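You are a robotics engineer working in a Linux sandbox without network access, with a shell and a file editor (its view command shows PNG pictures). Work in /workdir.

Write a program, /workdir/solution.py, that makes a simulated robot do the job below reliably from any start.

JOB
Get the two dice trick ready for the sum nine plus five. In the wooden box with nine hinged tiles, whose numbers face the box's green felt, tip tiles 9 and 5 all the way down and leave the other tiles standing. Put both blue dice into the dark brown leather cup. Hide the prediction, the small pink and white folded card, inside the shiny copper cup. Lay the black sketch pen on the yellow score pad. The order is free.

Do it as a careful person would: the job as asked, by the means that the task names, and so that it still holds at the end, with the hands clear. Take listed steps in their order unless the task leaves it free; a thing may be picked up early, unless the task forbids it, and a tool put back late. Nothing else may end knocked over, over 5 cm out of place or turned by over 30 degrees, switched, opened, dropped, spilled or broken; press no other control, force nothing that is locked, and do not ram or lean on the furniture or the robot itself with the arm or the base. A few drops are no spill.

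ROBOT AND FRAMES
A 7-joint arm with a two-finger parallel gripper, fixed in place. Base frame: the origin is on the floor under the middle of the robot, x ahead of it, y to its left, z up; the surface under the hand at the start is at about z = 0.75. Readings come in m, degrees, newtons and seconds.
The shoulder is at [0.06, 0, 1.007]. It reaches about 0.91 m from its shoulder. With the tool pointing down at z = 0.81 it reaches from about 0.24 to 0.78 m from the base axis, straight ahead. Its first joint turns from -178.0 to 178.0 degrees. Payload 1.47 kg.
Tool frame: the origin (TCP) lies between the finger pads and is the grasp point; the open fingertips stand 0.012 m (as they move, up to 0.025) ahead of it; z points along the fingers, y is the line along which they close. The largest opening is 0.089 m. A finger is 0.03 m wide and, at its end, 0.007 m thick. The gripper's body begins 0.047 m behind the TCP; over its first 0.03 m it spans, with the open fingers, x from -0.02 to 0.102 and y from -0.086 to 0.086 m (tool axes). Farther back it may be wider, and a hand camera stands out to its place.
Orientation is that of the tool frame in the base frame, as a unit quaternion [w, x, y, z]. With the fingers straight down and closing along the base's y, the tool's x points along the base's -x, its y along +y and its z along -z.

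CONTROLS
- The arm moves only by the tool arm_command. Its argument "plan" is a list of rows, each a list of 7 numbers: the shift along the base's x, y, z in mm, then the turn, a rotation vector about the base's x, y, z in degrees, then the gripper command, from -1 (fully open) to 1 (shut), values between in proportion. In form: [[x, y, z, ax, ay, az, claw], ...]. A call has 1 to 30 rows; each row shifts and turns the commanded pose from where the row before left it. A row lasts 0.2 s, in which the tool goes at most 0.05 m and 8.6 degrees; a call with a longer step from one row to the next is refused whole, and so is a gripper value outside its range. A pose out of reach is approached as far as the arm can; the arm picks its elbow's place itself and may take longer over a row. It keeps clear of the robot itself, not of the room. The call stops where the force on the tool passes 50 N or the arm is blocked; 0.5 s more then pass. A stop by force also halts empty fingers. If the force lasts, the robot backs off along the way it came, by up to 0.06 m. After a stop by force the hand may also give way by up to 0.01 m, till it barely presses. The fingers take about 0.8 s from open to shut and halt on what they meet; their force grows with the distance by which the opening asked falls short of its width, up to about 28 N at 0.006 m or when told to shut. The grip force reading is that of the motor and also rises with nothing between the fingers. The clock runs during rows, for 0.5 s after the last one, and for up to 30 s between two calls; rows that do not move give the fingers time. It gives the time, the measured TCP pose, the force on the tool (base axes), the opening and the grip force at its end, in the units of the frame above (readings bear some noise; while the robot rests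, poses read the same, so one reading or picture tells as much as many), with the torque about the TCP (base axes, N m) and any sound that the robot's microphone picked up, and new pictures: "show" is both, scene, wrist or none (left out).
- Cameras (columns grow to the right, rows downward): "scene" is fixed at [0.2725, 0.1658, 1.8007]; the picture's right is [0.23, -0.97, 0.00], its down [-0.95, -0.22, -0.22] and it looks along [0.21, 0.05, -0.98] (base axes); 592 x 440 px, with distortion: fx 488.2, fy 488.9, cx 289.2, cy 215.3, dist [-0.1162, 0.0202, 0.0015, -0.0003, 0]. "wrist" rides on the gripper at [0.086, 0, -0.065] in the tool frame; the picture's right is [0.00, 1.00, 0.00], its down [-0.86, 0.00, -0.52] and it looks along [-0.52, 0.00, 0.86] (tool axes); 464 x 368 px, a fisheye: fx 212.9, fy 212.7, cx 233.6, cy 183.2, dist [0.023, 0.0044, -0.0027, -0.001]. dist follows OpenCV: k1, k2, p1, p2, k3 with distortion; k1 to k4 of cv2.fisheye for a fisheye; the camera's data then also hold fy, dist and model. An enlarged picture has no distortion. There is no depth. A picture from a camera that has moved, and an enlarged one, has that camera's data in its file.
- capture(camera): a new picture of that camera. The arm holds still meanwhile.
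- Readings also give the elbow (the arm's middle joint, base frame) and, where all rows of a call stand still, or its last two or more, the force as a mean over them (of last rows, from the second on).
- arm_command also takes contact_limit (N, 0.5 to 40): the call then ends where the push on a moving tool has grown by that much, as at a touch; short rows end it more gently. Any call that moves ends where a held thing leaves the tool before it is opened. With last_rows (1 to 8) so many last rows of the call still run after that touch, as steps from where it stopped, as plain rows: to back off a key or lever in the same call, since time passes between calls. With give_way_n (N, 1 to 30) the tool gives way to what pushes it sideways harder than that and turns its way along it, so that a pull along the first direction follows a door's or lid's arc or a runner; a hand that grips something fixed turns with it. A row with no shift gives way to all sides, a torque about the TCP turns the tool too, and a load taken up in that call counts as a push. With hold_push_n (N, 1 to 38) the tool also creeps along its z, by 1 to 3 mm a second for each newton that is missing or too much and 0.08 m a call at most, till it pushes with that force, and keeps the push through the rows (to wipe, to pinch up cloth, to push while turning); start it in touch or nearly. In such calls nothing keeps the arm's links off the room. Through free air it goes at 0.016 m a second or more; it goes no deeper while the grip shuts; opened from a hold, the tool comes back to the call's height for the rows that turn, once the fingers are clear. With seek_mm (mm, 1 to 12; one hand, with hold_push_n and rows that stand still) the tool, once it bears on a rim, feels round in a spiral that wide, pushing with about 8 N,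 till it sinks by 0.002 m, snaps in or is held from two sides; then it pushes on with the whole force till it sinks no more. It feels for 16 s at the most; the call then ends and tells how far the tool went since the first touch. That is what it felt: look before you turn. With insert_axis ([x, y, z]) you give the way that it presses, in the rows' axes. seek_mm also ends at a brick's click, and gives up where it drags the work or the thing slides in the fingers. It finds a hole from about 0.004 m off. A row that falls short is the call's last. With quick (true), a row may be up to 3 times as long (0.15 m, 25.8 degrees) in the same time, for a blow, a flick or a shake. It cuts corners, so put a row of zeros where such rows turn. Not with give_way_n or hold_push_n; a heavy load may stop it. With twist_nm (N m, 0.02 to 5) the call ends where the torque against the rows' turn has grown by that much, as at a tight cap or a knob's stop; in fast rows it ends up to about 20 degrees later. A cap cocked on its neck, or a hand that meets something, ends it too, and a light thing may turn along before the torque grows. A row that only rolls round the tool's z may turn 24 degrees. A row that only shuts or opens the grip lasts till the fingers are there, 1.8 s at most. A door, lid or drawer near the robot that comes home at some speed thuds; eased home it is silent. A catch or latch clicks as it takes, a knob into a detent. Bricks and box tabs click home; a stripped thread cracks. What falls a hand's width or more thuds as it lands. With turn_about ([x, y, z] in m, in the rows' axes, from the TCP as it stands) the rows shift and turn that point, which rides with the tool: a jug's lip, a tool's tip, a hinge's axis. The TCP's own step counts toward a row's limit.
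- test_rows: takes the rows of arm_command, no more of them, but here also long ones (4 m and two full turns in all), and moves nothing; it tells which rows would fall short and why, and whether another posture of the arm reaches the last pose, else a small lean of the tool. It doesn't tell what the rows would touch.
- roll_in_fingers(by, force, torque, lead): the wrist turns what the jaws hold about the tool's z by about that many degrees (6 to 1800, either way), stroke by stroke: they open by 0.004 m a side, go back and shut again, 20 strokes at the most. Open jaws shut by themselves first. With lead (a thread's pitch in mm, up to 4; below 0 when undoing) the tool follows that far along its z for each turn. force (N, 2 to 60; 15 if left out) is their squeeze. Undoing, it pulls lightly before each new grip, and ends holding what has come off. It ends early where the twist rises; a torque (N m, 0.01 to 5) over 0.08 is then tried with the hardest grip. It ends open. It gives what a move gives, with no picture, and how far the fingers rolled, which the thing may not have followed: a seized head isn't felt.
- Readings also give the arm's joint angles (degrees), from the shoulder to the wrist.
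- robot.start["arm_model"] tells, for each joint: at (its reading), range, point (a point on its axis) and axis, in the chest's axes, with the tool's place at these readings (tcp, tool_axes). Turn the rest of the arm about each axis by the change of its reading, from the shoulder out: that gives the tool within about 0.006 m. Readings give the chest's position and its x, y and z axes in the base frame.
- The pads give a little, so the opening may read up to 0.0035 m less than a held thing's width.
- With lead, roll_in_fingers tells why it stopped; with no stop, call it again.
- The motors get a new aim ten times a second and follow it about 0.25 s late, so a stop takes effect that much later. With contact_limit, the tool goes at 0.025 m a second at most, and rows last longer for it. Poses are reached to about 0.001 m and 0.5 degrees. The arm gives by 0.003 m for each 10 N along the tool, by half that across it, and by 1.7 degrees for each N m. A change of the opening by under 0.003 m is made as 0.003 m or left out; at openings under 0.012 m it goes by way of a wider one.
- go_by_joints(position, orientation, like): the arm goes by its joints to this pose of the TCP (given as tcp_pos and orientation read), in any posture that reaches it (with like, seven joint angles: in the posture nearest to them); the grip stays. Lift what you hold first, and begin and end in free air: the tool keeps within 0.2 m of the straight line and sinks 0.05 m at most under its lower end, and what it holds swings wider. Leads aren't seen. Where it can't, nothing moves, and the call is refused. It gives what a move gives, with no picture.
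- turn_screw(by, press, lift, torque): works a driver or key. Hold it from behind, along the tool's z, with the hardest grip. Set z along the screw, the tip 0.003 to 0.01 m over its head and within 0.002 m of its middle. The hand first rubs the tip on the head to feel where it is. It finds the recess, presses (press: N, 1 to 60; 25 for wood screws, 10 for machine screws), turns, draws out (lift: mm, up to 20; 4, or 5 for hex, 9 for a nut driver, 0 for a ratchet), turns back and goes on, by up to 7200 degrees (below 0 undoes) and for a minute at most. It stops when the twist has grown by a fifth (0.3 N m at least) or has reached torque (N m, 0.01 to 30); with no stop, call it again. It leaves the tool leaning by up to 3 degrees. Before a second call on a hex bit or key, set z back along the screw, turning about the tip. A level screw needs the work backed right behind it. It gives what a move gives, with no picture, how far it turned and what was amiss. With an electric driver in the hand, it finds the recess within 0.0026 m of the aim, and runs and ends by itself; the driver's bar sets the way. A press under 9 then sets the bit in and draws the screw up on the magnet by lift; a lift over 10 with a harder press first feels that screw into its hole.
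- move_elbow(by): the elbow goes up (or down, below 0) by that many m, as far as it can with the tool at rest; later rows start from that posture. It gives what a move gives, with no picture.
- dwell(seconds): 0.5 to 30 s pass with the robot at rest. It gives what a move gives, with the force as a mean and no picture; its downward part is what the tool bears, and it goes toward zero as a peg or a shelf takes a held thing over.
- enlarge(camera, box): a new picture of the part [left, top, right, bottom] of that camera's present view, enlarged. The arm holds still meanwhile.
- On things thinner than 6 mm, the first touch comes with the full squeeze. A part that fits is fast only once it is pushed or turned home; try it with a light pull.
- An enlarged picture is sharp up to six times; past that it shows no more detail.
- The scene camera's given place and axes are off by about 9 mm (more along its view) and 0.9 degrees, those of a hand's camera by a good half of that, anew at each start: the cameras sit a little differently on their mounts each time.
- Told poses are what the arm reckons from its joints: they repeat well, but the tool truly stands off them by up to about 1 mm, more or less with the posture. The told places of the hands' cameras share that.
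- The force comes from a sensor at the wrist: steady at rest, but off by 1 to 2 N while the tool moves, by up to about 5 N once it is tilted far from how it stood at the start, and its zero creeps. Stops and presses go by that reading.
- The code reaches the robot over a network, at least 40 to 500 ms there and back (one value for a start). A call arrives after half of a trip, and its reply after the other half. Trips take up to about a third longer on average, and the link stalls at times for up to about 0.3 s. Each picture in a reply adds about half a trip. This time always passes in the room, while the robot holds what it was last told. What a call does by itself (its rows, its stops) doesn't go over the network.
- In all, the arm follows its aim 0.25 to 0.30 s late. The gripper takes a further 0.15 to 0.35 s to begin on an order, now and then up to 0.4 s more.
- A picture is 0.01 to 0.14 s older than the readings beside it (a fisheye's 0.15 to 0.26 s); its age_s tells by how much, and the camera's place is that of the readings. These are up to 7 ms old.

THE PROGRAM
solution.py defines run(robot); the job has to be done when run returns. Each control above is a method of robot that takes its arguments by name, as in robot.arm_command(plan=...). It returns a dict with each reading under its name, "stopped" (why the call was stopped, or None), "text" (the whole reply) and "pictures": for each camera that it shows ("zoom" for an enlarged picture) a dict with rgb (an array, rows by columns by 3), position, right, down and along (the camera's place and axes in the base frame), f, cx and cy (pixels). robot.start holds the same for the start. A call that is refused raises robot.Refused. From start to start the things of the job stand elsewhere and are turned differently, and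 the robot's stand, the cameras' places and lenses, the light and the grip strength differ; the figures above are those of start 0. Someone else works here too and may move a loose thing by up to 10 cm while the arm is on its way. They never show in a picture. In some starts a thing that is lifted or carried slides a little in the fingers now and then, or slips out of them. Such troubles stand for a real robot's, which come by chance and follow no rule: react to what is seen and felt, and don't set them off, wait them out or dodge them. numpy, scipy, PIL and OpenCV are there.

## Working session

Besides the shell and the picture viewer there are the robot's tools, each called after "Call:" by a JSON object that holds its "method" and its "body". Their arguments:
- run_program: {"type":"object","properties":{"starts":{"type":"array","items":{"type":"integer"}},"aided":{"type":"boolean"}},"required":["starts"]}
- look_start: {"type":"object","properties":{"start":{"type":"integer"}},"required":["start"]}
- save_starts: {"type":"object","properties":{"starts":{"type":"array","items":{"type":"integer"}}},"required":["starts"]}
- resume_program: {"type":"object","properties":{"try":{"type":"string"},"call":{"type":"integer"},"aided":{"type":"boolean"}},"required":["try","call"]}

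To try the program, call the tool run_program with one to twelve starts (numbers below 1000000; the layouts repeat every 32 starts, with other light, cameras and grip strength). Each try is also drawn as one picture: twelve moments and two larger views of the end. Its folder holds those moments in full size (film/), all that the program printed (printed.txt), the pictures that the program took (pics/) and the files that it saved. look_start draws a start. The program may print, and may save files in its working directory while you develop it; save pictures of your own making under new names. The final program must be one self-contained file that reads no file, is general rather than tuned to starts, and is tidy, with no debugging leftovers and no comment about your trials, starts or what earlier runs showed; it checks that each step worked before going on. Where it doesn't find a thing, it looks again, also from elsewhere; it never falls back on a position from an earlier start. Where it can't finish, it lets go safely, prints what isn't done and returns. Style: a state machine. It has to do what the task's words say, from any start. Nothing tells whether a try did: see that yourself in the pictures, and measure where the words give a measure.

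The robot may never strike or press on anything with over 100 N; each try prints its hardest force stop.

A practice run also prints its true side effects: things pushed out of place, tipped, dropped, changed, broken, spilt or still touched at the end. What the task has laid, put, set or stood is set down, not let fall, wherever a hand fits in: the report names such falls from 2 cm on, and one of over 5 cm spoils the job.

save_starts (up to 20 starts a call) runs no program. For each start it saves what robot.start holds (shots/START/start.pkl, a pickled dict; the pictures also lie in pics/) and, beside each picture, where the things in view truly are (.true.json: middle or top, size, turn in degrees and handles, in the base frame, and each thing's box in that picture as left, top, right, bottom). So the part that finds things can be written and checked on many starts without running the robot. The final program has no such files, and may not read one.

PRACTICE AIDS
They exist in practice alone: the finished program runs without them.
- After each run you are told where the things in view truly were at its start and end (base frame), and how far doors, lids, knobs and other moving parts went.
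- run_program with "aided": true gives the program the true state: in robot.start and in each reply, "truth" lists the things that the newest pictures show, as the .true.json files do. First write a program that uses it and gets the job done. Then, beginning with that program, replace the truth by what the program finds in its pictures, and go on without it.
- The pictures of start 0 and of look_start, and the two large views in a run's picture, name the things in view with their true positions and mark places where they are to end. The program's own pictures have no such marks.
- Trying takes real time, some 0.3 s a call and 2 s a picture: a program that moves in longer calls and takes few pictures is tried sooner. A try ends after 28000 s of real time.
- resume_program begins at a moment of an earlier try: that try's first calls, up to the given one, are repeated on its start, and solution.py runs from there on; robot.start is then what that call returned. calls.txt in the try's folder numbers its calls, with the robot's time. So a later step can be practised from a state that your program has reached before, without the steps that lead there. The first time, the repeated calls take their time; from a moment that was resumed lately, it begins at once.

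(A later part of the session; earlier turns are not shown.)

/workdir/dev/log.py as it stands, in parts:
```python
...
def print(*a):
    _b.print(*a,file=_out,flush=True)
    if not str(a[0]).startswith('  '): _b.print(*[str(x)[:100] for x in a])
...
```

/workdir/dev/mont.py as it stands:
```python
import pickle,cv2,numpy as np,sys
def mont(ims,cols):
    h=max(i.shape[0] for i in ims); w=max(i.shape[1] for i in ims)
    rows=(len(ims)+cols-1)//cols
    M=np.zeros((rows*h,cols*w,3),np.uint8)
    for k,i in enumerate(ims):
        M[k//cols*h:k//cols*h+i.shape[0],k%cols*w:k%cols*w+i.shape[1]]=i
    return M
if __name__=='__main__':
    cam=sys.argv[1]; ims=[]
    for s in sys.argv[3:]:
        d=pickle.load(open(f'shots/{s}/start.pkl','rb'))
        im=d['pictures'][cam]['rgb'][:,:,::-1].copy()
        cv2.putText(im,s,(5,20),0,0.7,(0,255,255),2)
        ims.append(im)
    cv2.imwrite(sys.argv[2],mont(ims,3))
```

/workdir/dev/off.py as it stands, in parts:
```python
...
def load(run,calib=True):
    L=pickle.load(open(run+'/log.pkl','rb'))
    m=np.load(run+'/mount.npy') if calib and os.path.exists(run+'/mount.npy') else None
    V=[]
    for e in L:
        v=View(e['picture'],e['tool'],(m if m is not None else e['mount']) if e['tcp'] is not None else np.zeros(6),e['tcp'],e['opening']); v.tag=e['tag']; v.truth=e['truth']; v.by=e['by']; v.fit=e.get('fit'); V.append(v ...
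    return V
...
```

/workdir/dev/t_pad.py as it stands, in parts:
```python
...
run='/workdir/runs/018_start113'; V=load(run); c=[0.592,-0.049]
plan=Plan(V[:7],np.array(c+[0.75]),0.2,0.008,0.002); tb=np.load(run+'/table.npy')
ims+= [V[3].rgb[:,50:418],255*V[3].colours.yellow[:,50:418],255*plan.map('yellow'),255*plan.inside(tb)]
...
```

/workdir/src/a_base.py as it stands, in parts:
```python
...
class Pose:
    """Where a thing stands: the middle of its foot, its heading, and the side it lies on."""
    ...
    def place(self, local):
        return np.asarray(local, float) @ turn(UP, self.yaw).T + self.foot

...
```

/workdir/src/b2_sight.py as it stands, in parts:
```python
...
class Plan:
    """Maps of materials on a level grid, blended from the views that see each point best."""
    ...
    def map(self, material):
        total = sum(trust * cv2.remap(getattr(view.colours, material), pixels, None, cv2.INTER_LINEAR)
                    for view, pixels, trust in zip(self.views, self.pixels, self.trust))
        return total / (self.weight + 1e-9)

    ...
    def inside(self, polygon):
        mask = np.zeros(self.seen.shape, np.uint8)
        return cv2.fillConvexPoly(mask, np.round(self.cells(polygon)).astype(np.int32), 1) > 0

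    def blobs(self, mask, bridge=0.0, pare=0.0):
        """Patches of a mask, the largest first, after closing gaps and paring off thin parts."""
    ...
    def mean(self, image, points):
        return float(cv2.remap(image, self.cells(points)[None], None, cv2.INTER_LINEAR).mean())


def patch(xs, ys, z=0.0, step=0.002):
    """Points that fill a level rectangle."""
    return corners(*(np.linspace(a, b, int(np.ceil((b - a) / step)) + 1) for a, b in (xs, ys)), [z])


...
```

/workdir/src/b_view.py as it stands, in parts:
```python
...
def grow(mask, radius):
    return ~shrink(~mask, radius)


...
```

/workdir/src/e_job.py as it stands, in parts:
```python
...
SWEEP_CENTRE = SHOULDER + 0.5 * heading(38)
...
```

```bash
cd /workdir; cat src/c_arm.py src/d_plan.py
```

```text
# ---------------------------------------------------------------- the arm

class Setback(Exception):
    """A step did not work out; the state machine looks again and retries."""


@dataclass
class Aim:
    """A pose of the hand, its opening, and the corners of what it holds there, in the tool frame."""
    position: np.ndarray
    axes: np.ndarray
    opening: float = FULL_OPENING
    load: np.ndarray | None = None

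    @property
    def hover(self):
        return self.position + HOVER * UP

    def hand(self):
        return hand_points(self.opening) @ self.axes.T + self.position


class Arm:
    """Moves, grips and takes pictures."""

    def __init__(self, robot):
        self.robot = robot
        self.mount = np.zeros(6)
        self.claw = -1.0
        self.note(robot.start)

    def note(self, reply):
        w, x, y, z = reply["orientation"]
        self.position = np.array(reply["tcp_pos"], float)
        self.axes = Rotation.from_quat([x, y, z, w]).as_matrix()
        self.opening = reply["opening"]
        return reply

    def unfold(self, aim):
        """Go through free air to a pose, in the elbow-up posture."""
        x, y, z, w = Rotation.from_matrix(aim.axes).as_quat().tolist()
        like = [bearing(aim.position), 0.0, 0.0, 90.0, 0.0, 80.0, wrist_roll(aim.position, aim.axes)]
        self.note(self.robot.go_by_joints(position=aim.position.tolist(), orientation=[w, x, y, z], like=like))

    def rows_to(self, position, axes, step):
        """Rows along a straight line; the hand turns the way round that its last joint allows."""
        def yaw_and_lean(at, frame):
            yaw = bearing(at) - wrist_roll(at, frame)
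            return yaw, Rotation.from_matrix(frame @ tool_axes(yaw).T).as_rotvec()

        yaw0, lean0 = yaw_and_lean(self.position, self.axes)
        yaw1, lean1 = yaw_and_lean(position, axes)
        swing = np.hypot(yaw1 - yaw0, np.degrees(np.linalg.norm(lean1 - lean0)))
        count = max(1, int(np.ceil(max(np.linalg.norm(position - self.position) / step, swing / 7.0))))
        shift = 1000 * (position - self.position) / count
        frames = [Rotation.from_rotvec(lean0 + s * (lean1 - lean0)).as_matrix() @ tool_axes(yaw0 + s * (yaw1 - yaw0))
                  for s in np.linspace(0, 1, count + 1)]
        return [[*shift, *Rotation.from_matrix(b @ a.T).as_rotvec(degrees=True), self.claw]
                for a, b in zip(frames, frames[1:])]

    def command(self, rows, **options):
        """Run rows; gives the reason if the robot stopped early."""
        for first in range(0, len(rows), 30):
            plan = np.array(rows[first:first + 30], float).tolist()
            stopped = self.note(self.robot.arm_command(plan=plan, **options))["stopped"]
            if stopped:
                return stopped
        return None

    def still(self):
        return [[0, 0, 0, 0, 0, 0, self.claw]]

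    def move(self, position, axes, step=0.04, **options):
        stopped = self.command(self.rows_to(position, axes, step) + self.still(), **options)
        if stopped:
            raise Setback(stopped)
        if np.linalg.norm(self.position - position) > 0.008:
            raise Setback("the arm fell short of its aim")

    def creep(self, position, axes):
        """Move slowly where nothing should be in the way."""
        self.move(position, axes, 0.02, contact_limit=TOUCH)

    def feel(self, position, axes, force):
        """Inch toward a pose; tells whether something was met on the way."""
        return bool(self.command(self.rows_to(position, axes, 0.001), contact_limit=force))

    def touch_down(self, aim):
        """Lower the hand until it meets something, at most a little below the aim."""
        self.creep(aim.position + 0.006 * UP, aim.axes)
        if not self.feel(aim.position - 0.006 * UP, aim.axes, TOUCH / 2):
            raise Setback("nothing was felt under the hand")

    def rise(self):
        """Go straight up to the travel height."""
        if self.position[2] < TRAVEL_HEIGHT - 0.005:
            self.move(at_height(self.position, TRAVEL_HEIGHT), self.axes, 0.025)

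    def travel(self, position, axes):
        """Go to a pose, or to the travel height above it."""
        self.rise()
        self.move(at_height(position, max(position[2], TRAVEL_HEIGHT)), axes)

    def set_opening(self, opening):
        self.claw = float(np.clip(1 - 2 * opening / FULL_OPENING, -1, 1))
        self.command(self.still())

    def look(self):
        reply = self.robot.capture(camera="wrist")
        return View(reply["pictures"]["wrist"], self.axes, self.mount, self.position, self.opening)

    def zoom(self, view, point, radius):
        """An enlarged picture of a ball round a point; `view` itself if the ball fills it."""
        height, width = view.rgb.shape[:2]
        half = max(32.0, view.focal[0] * radius / np.linalg.norm(point - view.position))
        if half > 0.3 * height:
            return view
        column, row = np.clip(view.project(point), half, [width - half, height - half])
        reply = self.robot.enlarge(camera="wrist", box=[int(v) for v in (column - half, row - half, column + half, row + half)])
        return View(reply["pictures"]["zoom"], self.axes, self.mount, self.position, self.opening)


# ---------------------------------------------------------------- planning
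# A planner lists options as (cost, aim); a cost of 1 is about as bad as a degree of lean.

def cheapest(options, extra=lambda aim: 0.0):
    """The option in reach with the lowest sum of its own cost and the extra one; (inf, None) if none."""
    best, choice = np.inf, None
    for cost, aim in sorted(options, key=lambda option: option[0]):
        if cost >= best:
            break
        top = at_height(aim.position, max(aim.position[2], TRAVEL_HEIGHT))
        if reachable(aim.position, aim.axes) and reachable(top, aim.axes):
            cost += extra(aim)
            if cost < best:
                best, choice = cost, aim
    return best, choice


def crowding(solids, aim):
    """A cost that grows as the hand comes within 12 mm of other things."""
    hand = aim.hand()
    return sum(np.clip(12 - 1000 * solid.clearance(hand), 0, 18) ** 2 for solid in solids)


def camera_aim(direction, radius, height, side, lean):
    """The pose that puts the camera at this bearing and distance from the shoulder."""
    axes = tool_axes(direction + side, lean, direction)
    return Aim(at_height(SHOULDER, TABLE + height) + radius * heading(direction) - axes @ CAMERA_IN_TOOL, axes)


def look_options(point, distance, side, slant):
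    """Poses from which the camera sees a point, clear of the fingers, at about this slant."""
    out = bearing(point)
    for swing, lean in itertools.product(range(-105, 106, 35), range(0, 55, 5)):
        axes = tool_axes(out + swing, lean, out)
        for ray in range(5, 30, 5):
            sight = axes @ turn([0, 1, 0], -ray)[:, 2]
            position = point - distance * sight - axes @ CAMERA_IN_TOOL
            position = position + sight * max(TRAVEL_HEIGHT - position[2], 0.0) / sight[2]
            cost = abs(np.degrees(np.arccos(min(-sight[2], 1.0))) - slant) + 0.4 * abs(ray - 20) + 0.1 * lean
            yield cost + abs(swing - side), Aim(position, axes)


def obstruction(solids, point, aim):
    """A cost that grows as other things come between a point and the camera."""
    sight = np.linspace(point, aim.position + aim.axes @ CAMERA_IN_TOOL, 20)
    return sum(4 * max(25 - 1000 * solid.clearance(sight[2:]), 0) for solid in solids)


def pinch(body, middle, floor, yaw, pitch, opening):
    """The aim that has the ends of the pads at a body's middle and the lowest tip at height `floor`."""
    axes = tool_axes(yaw, pitch)
    face = corners(np.linspace(-0.015, 0.015, 13), [0], fingertip(0.018) - np.linspace(0, 0.03, 13)) @ axes.T
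    lowest = face[:, 2].min()
    centre = face[face[:, 2] - lowest < body[:, 2].max() - floor].mean(axis=0)
    position = at_height(middle - centre, floor - lowest)
    return Aim(position, axes, opening, (body - position) @ axes)


def turn_cost(aim):
    return 0.05 * abs(wrist_roll(aim.position, aim.axes))


def die_grips(die, cup):
    """A die that is held with some pitch lands on an edge, and so does not stay on top of the other."""
    body = die.place(die_body())
    for quarter, skew, pitch, shift, opening in itertools.product(
            range(4), (0, 15, -15, 30, -30), (0, 15, -15, 30, 45), (0, 0.006, -0.006), (0.038, 0.03)):
        yaw = die.yaw + 90 * quarter + skew
        aim = pinch(body, die.foot + shift * heading(yaw), die.foot[2] + 0.003, yaw, pitch, opening)
        narrow = 3000 * (0.038 - opening) * (1 + abs(skew) / 15)
        yield 1.5 * abs(skew) + abs(pitch - 15) + 4000 * abs(shift) + narrow + turn_cost(aim), aim


def card_grips(card, cup):
    """The fingers take a half that sticks up by its faces, or else both halves from outside."""
    halves = [card.place(half) for half in card_bodies()[card.lie]]
    body, hinge = np.vstack(halves), halves[0][:2].mean(axis=0)
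    along = (halves[0][1] - hinge) / CARD_HALF[0]
    wings = [half[2:].mean(axis=0) - hinge for half in halves]
    low, high = sorted((wing - (wing @ along) * along for wing in wings), key=lambda wing: wing[2])
    top = body[:, 2].max()
    if high[2] > 0.02:
        middle, across, floor, wide = hinge + 0.6 * high, angle_of(low), top - 0.016, 0.042
        held = corners((-0.023, 0.023), (-0.006, 0.028), (0.0,))
        held = np.vstack([held, held * [1, 0.2, 1] + (top - card.foot[2]) * UP])
        body = Pose(at_height(middle, card.foot[2]), across - 90).place(held)
    else:
        middle, across, floor, wide = hinge + 0.35 * (low + high), angle_of(high - low), top - 0.025, 0.054
    for flip, skew, pitch, shift, narrower in itertools.product(
            (90, -90), (0, 15, -15), (0, 15, -15, 30, 45), (0, 0.008, -0.008), (0, 0.01)):
        yaw = across + flip + skew
        aim = pinch(body, middle + shift * heading(yaw), floor, yaw, pitch, wide - narrower)
        yield 3 * abs(skew) + 2 * abs(pitch) + 4000 * abs(shift) + 2000 * narrower + turn_cost(aim), aim


def pen_grips(pen, pad):
    """The pitch of the grip has to suit the pad too, since the pen is laid down level."""
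    body = pen.place([[-PEN_HALF, 0, PEN_RADIUS], [PEN_HALF, 0, PEN_RADIUS]])
    for pitch in (0, 10, -10, 20, 30):
        grips = [(1500 * abs(shift) + 1.5 * abs(pitch),
                  pinch(body, pen.place([shift, 0, 0]), pen.foot[2] + 0.001, pen.yaw + flip, pitch, 0.026))
                 for shift in (0, -0.015, -0.03) for flip in (0, 180)]
        laying = cheapest(pen_drops(grips[0][1], pad))[0]
        yield from ((cost + laying + turn_cost(aim), aim) for cost, aim in grips)


def pen_drops(grip, pad):
    """Level poses of the pen on the pad; for reach, the hand may roll round the pen."""
    middle, yaw = grip.load.mean(axis=0), angle_of(grip.axes[:, 1]) + 90
    for slew, flip in itertools.product(range(-40, 41, 10), (0, 180)):
        aim_yaw = pad.yaw + slew + flip
        rolls = [(roll, turn(heading(aim_yaw), roll) @ turn(UP, aim_yaw - yaw) @ grip.axes) for roll in range(-24, 25, 6)]
        for x, y in itertools.product(np.arange(-0.016, 0.017, 0.004), np.arange(-0.036, 0.037, 0.012)):
            pen = Pose(pad.place([x, y, PAD_HEIGHT + PEN_RADIUS]), aim_yaw)
            ends = pad.local(pen.place([[-PEN_HALF, 0, 0], [PEN_HALF, 0, 0]]))
            along, across = 1000 * (PAD_HALF - np.abs(ends[:, :2]).max(axis=0))
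            if along > 1 and across > 6:
                cost = 4 * max(7 - along, 0) + 1.5 * max(26 - across, 0) + 100 * np.hypot(x, y)
                for roll, axes in rolls:
                    aim = Aim(pen.foot - axes @ middle, axes, 0.018)
                    yield cost + 1.5 * abs(roll) + turn_cost(aim), aim


def cup_drops(name, grip, cup):
    """Poses that hold the load as deep in a cup as the fingers can go without touching it."""
    rim, out = cup.foot + CUP_HEIGHT[name] * UP, bearing(cup.foot)
    opening = round(grip.opening + RELEASE, 3)
    hand = hand_points(opening)
    points = np.vstack([hand[hand[:, 2] > -0.06], grip.load])
    middle = (grip.load.min(axis=0) + grip.load.max(axis=0)) / 2

    def squeeze(offsets):
        radial, depth = np.hypot(offsets[:, 0], offsets[:, 1]), -offsets[:, 2]
        room = np.where(depth > 0, CUP_MOUTH - CUP_TAPER[name] * depth - radial, np.hypot(radial - CUP_MOUTH, depth))
        return 3 * max(6.5 - 1000 * room.min(), 0.0) ** 2

    for lean in range(0, 55, 5):
        axes = tool_axes(out, lean)
        if not reachable(rim - axes @ middle - 0.012 * heading(out), axes):
            continue
        offsets = (points - middle) @ axes.T
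        for ahead, aside, depth in itertools.product(
                np.arange(-0.009, 0.005, 0.0015), (0, 0.003, -0.003), np.arange(-0.01, 0.045, 0.005)):
            shift = ahead * heading(out) + aside * axes[:, 1] - depth * UP
            cost = 0.5 * lean + 1000 * (np.hypot(ahead, aside) - depth) + squeeze(offsets + shift)
            yield cost, Aim(rim + shift - axes @ middle, axes, opening)


def tile_strokes(box, number):
    """Where a push begins: one finger edgewise behind the tile's top, the other rolled up clear of the row."""
    forward = heading(box.yaw)
    for pitch, side in itertools.product((0, 10, 20), (1, -1)):
        axes = turn(forward, 16 * side) @ tool_axes(box.yaw, pitch)
        edge = box.place(tile_point(number, 0, 0.033 + 0.0002 * pitch) - [0.03, 0, 0])
        aim = Aim(edge - axes @ [0.015, side * (FULL_OPENING / 2 + 0.008), fingertip(FULL_OPENING)], axes)
        if reachable(at_height(aim.position + TILE_STROKE * forward, TRAVEL_HEIGHT), axes):
            yield pitch + 10 * apart(aim.position, box.foot), aim


def choose(options, extra=lambda aim: 0.0):
    aim = cheapest(options, extra)[1]
    if aim is None:
        raise Setback("that place is out of reach")
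    return aim
```

```bash
cd /workdir; cat src/e_job.py; cat dev/log.py; cat dev/off.py
```

```text
# ---------------------------------------------------------------- what is on the table

# Camera places of a sweep over the table: bearing, radius, height, side and lean.
WIDE_SWEEP = [(80, 0.60, 0.42, 0, 28), (52, 0.64, 0.42, 0, 30), (22, 0.62, 0.42, 0, 30), (-8, 0.62, 0.42, 0, 30),
              (12, 0.44, 0.30, 80, 0), (40, 0.50, 0.28, 0, 5), (68, 0.44, 0.30, -80, 0)]
CLOSE_SWEEP = ([(direction, 0.76, 0.33, 0, 32) for direction in range(100, -21, -24)]
               + [(direction, 0.50, 0.30, 0, 15) for direction in range(-10, 96, 21)])
SWEEP_CENTRE = SHOULDER + 0.5 * heading(38)


class Missing(Setback):
    """A thing was not found, in spite of a search."""


class Scene:
    """Keeps, for each kind of thing, the places where it was seen, the likeliest first."""

    def __init__(self, arm):
        self.arm = arm
        self.table = None
        self.leads = {name: [] for name in KINDS}
        self.doubted = {}

    def sweep(self, places):
        views = []
        for place in places:
            aim = camera_aim(*place)
            self.arm.travel(aim.position, aim.axes)
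            views.append(self.arm.look())
        return views

    def survey(self):
        """Calibrate the camera, and find the table and all that is on it."""
        self.arm.unfold(camera_aim(*WIDE_SWEEP[0]))
        views = self.sweep(WIDE_SWEEP)
        self.arm.mount = calibrate(views, SWEEP_CENTRE)
        self.table = table_outline(Plan(views, SWEEP_CENTRE, 0.7, 0.0, 0.004))
        plan = Plan(views, SWEEP_CENTRE, 0.7, 0.008)
        for name in KINDS:
            self.leads[name] = self.sightings(name, plan)

    def known(self, name):
        return self.leads[name][:2 if name == "die" else 1]

    def sightings(self, name, plan):
        """Where a plan shows such a thing, with its foot on the table, the pad or the felt."""
        poses = KINDS[name].spot(plan, self.table)
        if name not in LOOSE:
            return poses
        cups = [cup for other in CUP_HEIGHT for cup in self.known(other)]
        return [replace(pose, foot=at_height(pose.foot, TABLE + self.support(pose.foot))) for pose in poses
                if all(apart(pose.foot, cup.foot) > CUP_RADIUS - 0.008 for cup in cups)]

    def lead_below_hand(self, name):
        below = Pose(at_height(self.arm.position, TABLE + self.support(self.arm.position)))
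        self.leads[name] = distinct([below] + self.leads[name])

    def support(self, point):
        for name, half, height in (("pad", PAD_HALF, PAD_HEIGHT), ("box", BOX_HALF, FELT_HEIGHT)):
            if any((np.abs(pose.local(point)[:2]) < half).all() for pose in self.known(name)):
                return height
        return 0.0

    def notice(self, plan, but):
        """Follow the other things, where a new picture shows their places empty and them nearby."""
        for name in KINDS.keys() - {but}:
            known, reach = self.known(name), KINDS[name].radius
            in_view = [pose for pose in known if plan.covers(pose.place(patch((-reach, reach), (-reach, reach), step=0.01)))]
            seen = self.sightings(name, plan) if in_view else []
            for old in in_view:
                new = min(seen, key=lambda pose: apart(pose.foot, old.foot), default=old)
                if apart(new.foot, old.foot) < 0.13 and all(apart(new.foot, pose.foot) > 0.015 for pose in known):
                    self.leads[name][known.index(old)] = new

    def solids(self, around):
        """The other things that stand near a pose."""
        return [solid for name, kind in KINDS.items() for pose in self.known(name) if pose is not around
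                for solid in kind.solids(pose) if solid.clearance([around.foot]) < 0.15]

    def examine(self, name, lead):
        """Measure a thing from close by: its pose or None, the last picture, and other places to try."""
        kind, close, seen = KINDS[name], [], []
        tall = [solid for solid in self.solids(lead) if solid.height > 0.03 and name in LOOSE]
        for side in kind.sides:
            point = lead.foot + kind.height * UP
            aim = cheapest(look_options(point, kind.distance, side, kind.slant), partial(obstruction, tall, point))[1]
            if aim is None:
                return None, None, seen
            self.arm.travel(aim.position, aim.axes)
            view = self.arm.look()
            plan = Plan([view], lead.foot, 0.3, 0.008)
            self.notice(plan, name)
            seen = sorted(self.sightings(name, plan), key=lambda pose: apart(pose.foot, lead.foot))
            if seen and apart(seen[0].foot, lead.foot) < 0.3 * kind.radius + 0.01:
                lead = seen.pop(0)
            close.append(self.arm.zoom(view, lead.foot + kind.height * UP, kind.radius))
        score, pose = kind.fit(close, lead, self.table)
        if score < kind.least_score:
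            return None, None, seen
        if apart(pose.foot, lead.foot) > 0.3 * kind.radius + 0.01:
            return None, None, [pose] + seen
        return pose, close[-1], seen

    def locate(self, name):
        """Find a thing where it was last seen, else near there, else anywhere; gives its pose and a close view."""
        leads = self.leads[name]
        for sweep in (None, WIDE_SWEEP, CLOSE_SWEEP):
            if sweep:
                leads[:] = self.sightings(name, Plan(self.sweep(sweep), SWEEP_CENTRE, 0.7, 0.008))
            refuted = []
            while leads and len(refuted) < 4:
                lead = leads.pop(0)
                pose, view, seen = self.examine(name, lead)
                if pose:
                    others = [] if name != "die" else seen + leads
                    leads[:] = distinct([pose] + others)
                    return pose, view
                refuted.append(lead)
                leads[:] = distinct(refuted + seen + leads)[len(distinct(refuted)):]
        raise Missing(f"the {name} is nowhere to be seen")

    def confirm(self, name, pose):
        """From where the hand is now, is a thing still where it was measured? Where the hand's view
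        is poor, a place that was doubted and then measured the same again counts as confirmed."""
        kind = KINDS[name]
        view = self.arm.look()
        score, found = kind.fit([self.arm.zoom(view, pose.foot + kind.height * UP, kind.radius)], pose, self.table)
        points = [[0, 0, 0], [kind.radius / 2 * (name in ("box", "pad", "pen")), 0, 0]]
        shift = np.linalg.norm(found.place(points) - pose.place(points), axis=1).max()
        if score > 0.7 * kind.least_score and shift < kind.tolerance:
            return True
        earlier, self.doubted[name] = self.doubted.get(name), pose
        return earlier is not None and apart(earlier.foot, pose.foot) < 0.004


def distinct(poses):
    kept = []
    for pose in poses:
        if all(apart(pose.foot, other.foot) > 0.015 for other in kept):
            kept.append(pose)
    return kept


# ---------------------------------------------------------------- the state machine

@dataclass(frozen=True)
class Step:
    """A part of the job: the thing to carry, if any, where to, and how to hold and leave it."""
    words: str
    place: str
    thing: str | None = None
    grips: callable = None
    drops: callable = None
    widths: tuple = ()
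    count: int = 0


DICE = Step("both blue dice in the leather cup", "leather cup", "die", die_grips,
            partial(cup_drops, "leather cup"), (0.012, 0.028), 2)
CARD = Step("the card in the copper cup", "copper cup", "card", card_grips,
            partial(cup_drops, "copper cup"), (0.002, 0.04), 1)
PEN = Step("the pen on the score pad", "pad", "pen", pen_grips, pen_drops, (0.004, 0.013), 1)
TILES = Step("tiles 9 and 5 down and the others standing", "box")
STEPS = (DICE, CARD, PEN, TILES)
MOST_TRIES = 12


class State(Enum):
    SURVEY = auto()
    CHOOSE = auto()
    INSPECT = auto()
    PICK = auto()
    DELIVER = auto()
    TIP = auto()
    RECOVER = auto()
    PUT_BACK = auto()
    RETREAT = auto()
    DONE = auto()


class Job:
    """Each state is a method that gives the next state. A step counts as done once it is seen
    to be, and all steps are inspected again after the last thing has been touched."""

    def __init__(self, robot):
        self.arm = Arm(robot)
        self.scene = Scene(self.arm)
        self.troubles = (Setback, robot.Refused)
        self.step = STEPS[0]
        self.done, self.abandoned = set(), set()
        self.tries, self.lifted, self.released = Counter(), Counter(), Counter()
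        self.grip = self.place = self.tile = None
        self.failed_grips = []

    def run(self):
        state, setbacks_in_a_row = State.SURVEY, 0
        while state is not State.DONE and setbacks_in_a_row < 6:
            try:
                state, setbacks_in_a_row = getattr(self, state.name.lower())(), 0
            except self.troubles as trouble:
                print(f"{state.name.lower()}: {trouble}")
                self.tries[self.step] += MOST_TRIES // 2 if isinstance(trouble, Missing) else 1
                setbacks_in_a_row += 1
                state = state if state in (State.SURVEY, State.RETREAT) else State.RECOVER
        left = [step.words for step in STEPS if step not in self.done]
        print("Not done: " + "; ".join(left) if left else "The trick is ready.")

    def survey(self):
        self.scene.survey()
        return State.CHOOSE

    def choose(self):
        first = STEPS.index(self.step)
        for step in STEPS[first:] + STEPS[:first]:
            if step not in self.done | self.abandoned:
                self.step = step
                return State.INSPECT
        return State.RETREAT

    def inspect(self):
        self.arm.set_opening(FULL_OPENING)
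        self.place, view = self.scene.locate(self.step.place)
        if self.seen_done(view):
            self.done.add(self.step)
            return State.CHOOSE
        if self.tries[self.step] >= MOST_TRIES or (self.step is TILES and self.tile is None):
            self.abandoned.add(self.step)
            return State.CHOOSE
        self.tries[self.step] += 1
        self.done.clear()
        return State.TIP if self.step is TILES else State.PICK

    def seen_done(self, view):
        if self.lifted[self.step] < self.step.count:
            return False
        if self.step is DICE:
            faces = contents(view, self.place, 0.022) / DIE_EDGE ** 2
            return faces > 1.25 or (faces > 0.4 and self.released[DICE] >= 2)
        if self.step is CARD:
            return contents(view, self.place, 0.04) > 1.5e-5
        if self.step is PEN:
            return self.released[PEN] > 0 and pen_on_pad(view, self.place)
        down = tiles_down(view, self.place)
        self.tile = next((number for number in WANTED_TILES if number not in down), None)
        return down == set(WANTED_TILES)

    def hover(self, aim, vantage, name, pose):
        """Go to just above an aim, by way of a place from which to see that the thing there has not been moved."""
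        self.arm.travel(vantage, aim.axes)
        if self.grip is None:
            self.arm.set_opening(aim.opening)
        if self.arm.position[2] > vantage[2] + 0.005:
            self.arm.creep(vantage, aim.axes)
        if not self.scene.confirm(name, pose):
            raise Setback(f"the {name} is not where it was")
        if apart(vantage, aim.position) > 0.002:
            self.arm.move(aim.hover, aim.axes, 0.02)

    def holding(self):
        """The opening tells, except for a single sheet of card, which has to be seen."""
        if self.grip is None:
            return False
        if self.step is CARD and self.arm.opening <= CARD.widths[0]:
            return card_in_fingers(self.arm.look())
        return self.step.widths[0] < self.arm.opening < self.step.widths[1]

    def pick(self):
        name = self.step.thing
        pose, _ = self.scene.locate(name)
        solids = self.scene.solids(pose)

        def extra(aim):
            repeats = sum(apart(aim.position, old.position) < 0.02 and np.abs(aim.axes - old.axes).max() < 0.2
                          for old in self.failed_grips)
            return crowding(solids, aim) + 40 * repeats

        aim = choose(self.step.grips(pose, self.place), extra)
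        self.hover(aim, aim.hover, name, pose)
        self.failed_grips.append(aim)
        self.arm.creep(aim.position + 0.004 * UP, aim.axes)
        if self.arm.feel(aim.position, aim.axes, TOUCH):
            self.arm.move(self.arm.position + 0.001 * UP, aim.axes)
        self.arm.set_opening(0.0)
        if self.arm.opening < self.step.widths[1]:
            self.grip = replace(aim, opening=self.arm.opening)
            self.arm.rise()
        if not self.holding():
            self.let_go(aim.opening)
            raise Setback(f"the fingers missed the {name}")
        self.failed_grips.pop()
        self.lifted[self.step] += 1
        self.scene.leads[name].remove(pose)
        return State.DELIVER

    def deliver(self):
        if self.place is None:
            self.place, _ = self.scene.locate(self.step.place)
        place, self.place = self.place, None
        aim = choose(self.step.drops(self.grip, place), partial(crowding, self.scene.solids(place)))
        self.hover(aim, aim.position + aim.axes[:, 2] * HOVER / aim.axes[2, 2], self.step.place, place)
        if self.step is PEN:
            self.arm.touch_down(aim)
            self.scene.lead_below_hand("pen")
        else:
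            self.arm.creep(aim.position, aim.axes)
        self.released[self.step] += self.holding()
        self.let_go(aim.opening)
        return State.INSPECT

    def let_go(self, opening):
        self.arm.set_opening(opening)
        self.grip = None
        self.arm.rise()

    def tip(self):
        box = self.place
        aim = choose(tile_strokes(box, self.tile))
        self.hover(aim, aim.hover, "box", box)
        self.arm.creep(aim.position, aim.axes)
        if not self.scene.confirm("box", box):
            raise Setback("the box is not where it was")
        self.arm.creep(aim.position + TILE_STROKE * heading(box.yaw), aim.axes)
        self.arm.rise()
        return State.INSPECT

    def recover(self):
        self.arm.command(self.arm.still())
        if self.grip is not None and not self.holding():
            self.grip = None
            self.scene.lead_below_hand(self.step.thing)
        self.arm.rise()
        if self.tries[self.step] > MOST_TRIES:
            self.abandoned.add(self.step)
            return State.CHOOSE if self.grip is None else State.PUT_BACK
        return State.CHOOSE if self.grip is None else State.DELIVER

    def put_back(self):
        """Lower the thing where it came from until it touches, and let go."""
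        grip = self.grip
        self.arm.travel(grip.position, grip.axes)
        self.arm.feel(grip.position - 0.004 * UP, grip.axes, TOUCH / 2)
        self.let_go(grip.opening + RELEASE)
        return State.CHOOSE

    def retreat(self):
        aim = camera_aim(*WIDE_SWEEP[1])
        self.arm.travel(aim.position, aim.axes)
        return State.DONE


def run(robot):
    Job(robot).run()


# ---- development logging (not part of the final program)
import pickle as _pk, sys as _sys, time as _time
_out=open('dev.txt','w')
import builtins as _b
def print(*a):
    _b.print(*a,file=_out,flush=True)
    if not str(a[0]).startswith('  '): _b.print(*[str(x)[:100] for x in a])
LOG=[]; TRUTH={}; TAG=['']; NOW=[0.0]
def _keep(reply):
    t=reply.get('truth')
    if 't' in reply: NOW[0]=reply['t']
    if t is not None: TRUTH['seen']=t
_note=Arm.note
def _n(self,reply):
    _keep(reply); self.reply=reply
    if reply.get('stopped'): print('  [stop]',reply['t'],reply['stopped'][:110],reply['tcp_pos'],reply['force'],reply['opening'])
    if 'sound' in reply.get('text','') or 'hear' in reply.get('text',''): print('  [sound]',reply['t'],[l for l in reply['text'].split('\n') if 'sound' in l or 'hear' in l])
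    return _note(self,reply)
Arm.note=_n
_vi=View.__init__
def _v(self,picture,tool=np.eye(3),mount=np.zeros(6),tcp=None,opening=None):
    _vi(self,picture,tool,mount,tcp,opening)
    f=_sys._getframe(2); names=[]; name=''
    while f is not None and len(names)<3:
        names.append(f.f_code.co_name); name=name or f.f_locals.get('name',''); f=f.f_back
    self.index=len(LOG)
    LOG.append(dict(tag=names[0][:4]+' '+str(name),by=names,picture=picture,tool=tool,mount=np.array(mount),tcp=tcp,opening=opening,truth=TRUTH.get('seen'),t=NOW[0]))
View.__init__=_v
def _p(p): return f"({p.foot[0]:.4f},{p.foot[1]:.4f},{p.foot[2]:.3f},{wrap(p.yaw):.0f}d"+(f",lie{p.lie}" if p.lie else "")+")"
def _wrapfit(name,fit):
    def f(views,guess,table):
        s,p=fit(views,guess,table); LOG[views[-1].index]['fit']=(name,s,p.foot,p.yaw,p.lie,guess.foot,guess.yaw,guess.lie,[v.index for v in views])
        print(f"  #{views[-1].index} t{NOW[0]:.0f} {_sys._getframe(1).f_code.co_name} {name} {s:.2f} {_p(p)} d{1000*apart(p.foot,guess.foot):.1f}"); return s,p
    return f
for _k in list(KINDS): KINDS[_k]=replace(KINDS[_k],fit=_wrapfit(_k,KINDS[_k].fit))
_choose=choose
def choose(options,extra=lambda aim:0.0):
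    t0=_time.process_time(); c,aim=cheapest(options,extra)
    if aim is None: raise Setback("that place is out of reach")
    print(f"  aim {_sys._getframe(1).f_code.co_name} cost {c:.0f} (extra {extra(aim):.0f}) {np.round(aim.position,4)} roll {wrist_roll(aim.position,aim.axes):.0f} lean {np.degrees(np.arccos(min(1,-aim.axes[2,2]))):.0f} open {aim.opening} cpu {_time.process_time()-t0:.1f}")
    return aim
_inside=contents
def contents(view,cup,height):
    a=_inside(view,cup,height); print(f"  inside unred {1e6*a:.0f} mm2"); return a
_ts=tiles_down
def tiles_down(view,box):
    s=_ts(view,box); print('  tiles',s); return s
_so=Arm.set_opening
def _s(self,o):
    _so(self,o)
    if o==0: print('  shut',self.opening,self.reply['force'])
Arm.set_opening=_s
_sv=Scene.survey
def _survey(self):
    _sv(self); TRUTH['table']=self.table; TRUTH['mount']=self.arm.mount
    print('  mount',np.round(1000*self.arm.mount,1),{k:len(v) for k,v in self.leads.items()})
Scene.survey=_survey
_no=Scene.notice
def _notice(self,plan,but):
    b={k:list(self.known(k)) for k in KINDS}; _no(self,plan,but)
    for k in KINDS:
        for o,n in zip(b[k],self.known(k)):
            if o is not n: print('  noticed',k,_p(o),'->',_p(n),'view',len(LOG)-1)
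Scene.notice=_notice
_run=run
def run(robot):
    class P:
        def __getattr__(s,n):
            f=getattr(robot,n)
            if n in('capture','enlarge'):
                def g(**k):
                    r=f(**k); _keep(r); return r
                return g
            return f
    try: _run(P())
    finally:
        _pk.dump(LOG,open('log.pkl','wb')); np.save('mount.npy',TRUTH.get('mount',np.zeros(6))); np.save('table.npy',TRUTH.get('table',np.zeros(6))); print('end t',NOW[0])
import pickle,glob,sys,time,os
import numpy as np
for f in ('a_base','b_view','b2_sight','c_arm','d_plan','e_job'):
    exec(compile(open(f'/workdir/src/{f}.py').read(),f,'exec'),globals())
sys.path.insert(0,'/workdir/dev')
from mont import mont
RUNS=sorted(glob.glob('/workdir/runs/007_*')+glob.glob('/workdir/runs/008_*'))
def load(run,calib=True):
    L=pickle.load(open(run+'/log.pkl','rb'))
    m=np.load(run+'/mount.npy') if calib and os.path.exists(run+'/mount.npy') else None
    V=[]
    for e in L:
        v=View(e['picture'],e['tool'],(m if m is not None else e['mount']) if e['tcp'] is not None else np.zeros(6),e['tcp'],e['opening']); v.tag=e['tag']; v.truth=e['truth']; v.by=e['by']; v.fit=e.get('fit'); V.append(v)
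    return V
def truths(V):
    T={}; dice=[]
    for v in V:
        for t in v.truth or []:
            if t['name'] in('blue die',):
                if all(apart(t['centre'],d['centre'])>0.01 for d in dice): dice.append(t)
            else: T[t['name']]=t
    T['dice']=dice; return T
def save(ims,cols,w=None,out='/workdir/tmp/a.png'):
    o=[]
    for im in ims:
        im=np.asarray(im)
        if im.dtype==bool: im=im*255
        im=np.clip(im,0,255).astype(np.uint8)
        if im.ndim==2: im=np.dstack([im]*3)
        if w: im=cv2.resize(im,None,fx=w/im.shape[1],fy=w/im.shape[1],interpolation=cv2.INTER_AREA)
        o.append(im[:,:,::-1])
    cv2.imwrite(out,mont(o,cols))
```

```bash
cd /workdir/dev; cat ed.py; ls ../runs | tr '\n' ' '; cat > t_pad2.py <<'EOF'
from off import *
import re
runs=[r for r in sorted(glob.glob('/workdir/runs/01[3-8]_start*')) if os.path.exists(r+'/table.npy') and os.path.exists(r+'/log.pkl')]
for run in runs:
    V=load(run); tb=np.load(run+'/table.npy')
    if tb.ndim<2: continue
    plan=Plan(V[:7],SWEEP_CENTRE,0.7,0.008)
    y=plan.map('yellow')>0.5; ins=plan.inside(tb); L=plan.map('light')
    out=[]
    for m in (y&grow(ins,10), y&ins):
        out.append([(round(b.length,3),round(b.width,3)) for b in plan.blobs(m,bridge=0.008,pare=0.008) if 0.09<b.length<0.2 and b.width>0.07])
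    f=[v.fit for v in V if v.fit and v.fit[0]=='pad']
    s=''
    if f:
        p=Pose(f[0][2],f[0][3]); pts=p.place(patch((-0.07,0.048),(-0.05,0.05)))
        s='inside %.2f light %.2f scores %s'%(plan.mean(ins.astype(np.float32),pts),plan.mean(L,pts),[round(x[1],2) for x in f])
    print(run[-12:],out,s)
EOF
python3 t_pad2.py
```

```text
def sub(f,a,b):
    f='/workdir/'+f; s=open(f).read(); assert a in s,(f,a); open(f,'w').write(s.replace(a,b))
def between(f,a,b,new):
    f='/workdir/'+f; s=open(f).read(); i=s.index(a); j=s.index(b,i); open(f,'w').write(s[:i]+new+s[j:])
002_start1 004_start6 005_start6 006_start34 006_start37 006_start40 006_start47 007_start47 008_start34 008_start37 008_start40 008_start42 008_start53 008_start54 008_start59 009_start70 010_start70 011_start70 012_start66 013_start69 013_start72 013_start74 013_start79 013_start89 013_start91 014_start89 015_start74 016_start69 017_start100 017_start103 017_start105 017_start107 017_start108 017_start96 017_start97 017_start99 018_start106 018_start109 018_start110 018_start112 018_start113 018_start114 018_start115 018_start116 018_start117 018_start118 /013_start69 [[(0.129, 0.109)], [(0.129, 0.109)]] inside 1.00 light 1.57 scores [0.89, 0.85, 0.85, 0.85]
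/013_start72 [[(0.132, 0.112)], [(0.132, 0.112)]] inside 1.00 light 1.53 scores [0.9, 0.89, 0.86, 0.86]
/013_start74 [[(0.129, 0.11)], [(0.129, 0.11)]] 
/013_start79 [[(0.13, 0.112)], [(0.13, 0.112)]] inside 1.00 light 1.56 scores [0.84, 0.89, 0.83, 0.84]
/013_start89 [[(0.127, 0.109)], [(0.127, 0.109)]] inside 1.00 light 1.36 scores [0.78, 0.5, 0.53, 0.57]
/013_start91 [[(0.129, 0.111)], [(0.129, 0.111)]] inside 1.00 light 1.46 scores [0.88, 0.86, 0.86, 0.86]
/014_start89 [[(0.127, 0.109)], [(0.127, 0.109)]] 
/015_start74 [[(0.129, 0.11)], [(0.129, 0.11)]] 
/016_start69 [[(0.129, 0.109)], [(0.129, 0.109)]] inside 1.00 light 1.57 scores [0.89, 0.89, 0.85, 0.87]
017_start100 [[(0.132, 0.114)], [(0.131, 0.11)]] inside 0.99 light 1.60 scores [0.8, 0.84, 0.77, 0.77]
017_start103 [[(0.128, 0.11)], [(0.128, 0.11)]] inside 1.00 light 1.40 scores [0.89, 0.85, 0.86, 0.86]
017_start105 [[(0.128, 0.11)], [(0.128, 0.11)]] inside 1.00 light 1.48 scores [0.89, 0.89, 0.87, 0.87]
017_start107 [[(0.129, 0.109)], [(0.129, 0.109)]] inside 1.00 light 1.45 scores [0.88, 0.87, 0.86, 0.86]
017_start108 [[(0.128, 0.109)], [(0.128, 0.109)]] inside 1.00 light 1.41 scores [0.89, 0.88, 0.86, 0.86]
/017_start96 [[(0.138, 0.125)], [(0.128, 0.105)]] inside 0.92 light 1.47 scores [0.82, 0.87, 0.79, 0.79]
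/017_start97 [[(0.13, 0.11)], [(0.13, 0.11)]] inside 1.00 light 1.48 scores [0.9, 0.9, 0.86, 0.87, 0.87]
/017_start99 [[(0.129, 0.111)], [(0.129, 0.111)]] inside 1.00 light 1.55 scores [0.89, 0.89, 0.87, 0.87]
018_start106 [[(0.129, 0.112)], [(0.129, 0.112)]] inside 1.00 light 1.48 scores [0.89, 0.86, 0.87, 0.87]
018_start109 [[(0.128, 0.11)], [(0.128, 0.11)]] inside 1.00 light 1.40 scores [0.89, 0.84, 0.87, 0.87]
018_start110 [[(0.129, 0.11)], [(0.128, 0.11)]] inside 0.99 light 1.60 scores [0.86, 0.85, 0.83, 0.83]
018_start112 [[(0.13, 0.111)], [(0.13, 0.111)]] inside 1.00 light 1.53 scores [0.9, 0.89, 0.87, 0.87]
018_start113 [[(0.138, 0.132)], [(0.129, 0.112)]] 
018_start114 [[(0.129, 0.111)], [(0.129, 0.111)]] inside 1.00 light 1.54 scores [0.89, 0.86, 0.87, 0.87]
018_start115 [[(0.129, 0.111)], [(0.129, 0.111)]] inside 1.00 light 1.47 scores [0.9, 0.87, 0.86, 0.86]
018_start116 [[(0.129, 0.111)], [(0.129, 0.111)]] inside 1.00 light 1.48 scores [0.89, 0.89, 0.87, 0.87]
018_start117 [[(0.128, 0.109)], [(0.128, 0.109)]] inside 1.00 light 1.46 scores [0.89, 0.89, 0.89, 0.87, 0.87, 0.87]
018_start118 [[(0.127, 0.11)], [(0.127, 0.11)]] inside 1.00 light 1.49 scores [0.89, 0.89, 0.87, 0.87]
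```

```bash
cd /workdir; grep -h "shut" runs/01[3-8]*/dev.txt | awk '{print $2}' | sort -n | uniq -c | tr '\n' ';'; echo; grep -n "noticed" runs/01[3-8]*/dev.txt; for r in runs/01[78]*; do echo $r $(grep -v "^  " $r/dev.txt | tr '\n' '|'); done
```

```text
      2 0.0;      9 0.0008;      2 0.0079;     25 0.008;      6 0.0081;      2 0.0082;      2 0.0084;      1 0.0104;      3 0.0108;      2 0.0111;      6 0.0112;      1 0.0115;      6 0.0116;      4 0.0118;      1 0.012;      1 0.0121;      1 0.0122;      2 0.0124;      4 0.0125;      1 0.0127;      1 0.0128;      3 0.0129;      1 0.0132;      1 0.0133;      1 0.0136;      1 0.0144;     20 0.0179;     22 0.018;     10 0.0181;      1 0.0182;      1 0.0184;      1 0.0199;      2 0.0201;      1 0.022;      1 0.0288;
runs/017_start107/dev.txt:35:  noticed pen (0.5884,0.2026,0.758,0d) -> (0.6172,0.1919,0.750,-21d) view 43
runs/018_start117/dev.txt:48:  noticed leather cup (0.4560,0.2974,0.750,0d) -> (0.5538,0.2616,0.750,0d) view 55
runs/017_start100 The trick is ready.|end t 226.8|
runs/017_start103 The trick is ready.|end t 235.1|
runs/017_start105 The trick is ready.|end t 309.3|
runs/017_start107 The trick is ready.|end t 261.2|
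runs/017_start108 The trick is ready.|end t 282.2|
runs/017_start96 The trick is ready.|end t 385.3|
runs/017_start97 pick: stopped in row 6: the held thing left the tool; the commanded pose is now the measured one|The trick is ready.|end t 273.8|
runs/017_start99 pick: stopped in row 6: the held thing left the tool; the commanded pose is now the measured one|The trick is ready.|end t 299.0|
runs/018_start106 The trick is ready.|end t 285.8|
runs/018_start109 The trick is ready.|end t 254.7|
runs/018_start110 The trick is ready.|end t 301.5|
runs/018_start112 deliver: stopped in row 8: the held thing left the tool; the commanded pose is now the measured one|The trick is ready.|end t 381.2|
runs/018_start113 inspect: the pad is nowhere to be seen|inspect: the pad is nowhere to be seen|inspect: the pad is nowhere to be seen|Not done: the pen on the score pad|end t 358.7|
runs/018_start114 deliver: stopped in row 8: the held thing left the tool; the commanded pose is now the measured one|The trick is ready.|end t 380.7|
runs/018_start115 The trick is ready.|end t 231.9|
runs/018_start116 The trick is ready.|end t 287.2|
runs/018_start117 deliver: stopped in row 3: the held thing left the tool; the commanded pose is now the measured one|deliver: stopped in row 4: the held thing left the tool; the commanded pose is now the measured one|The trick is ready.|end t 308.2|
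runs/018_start118 The trick is ready.|end t 294.9|
```

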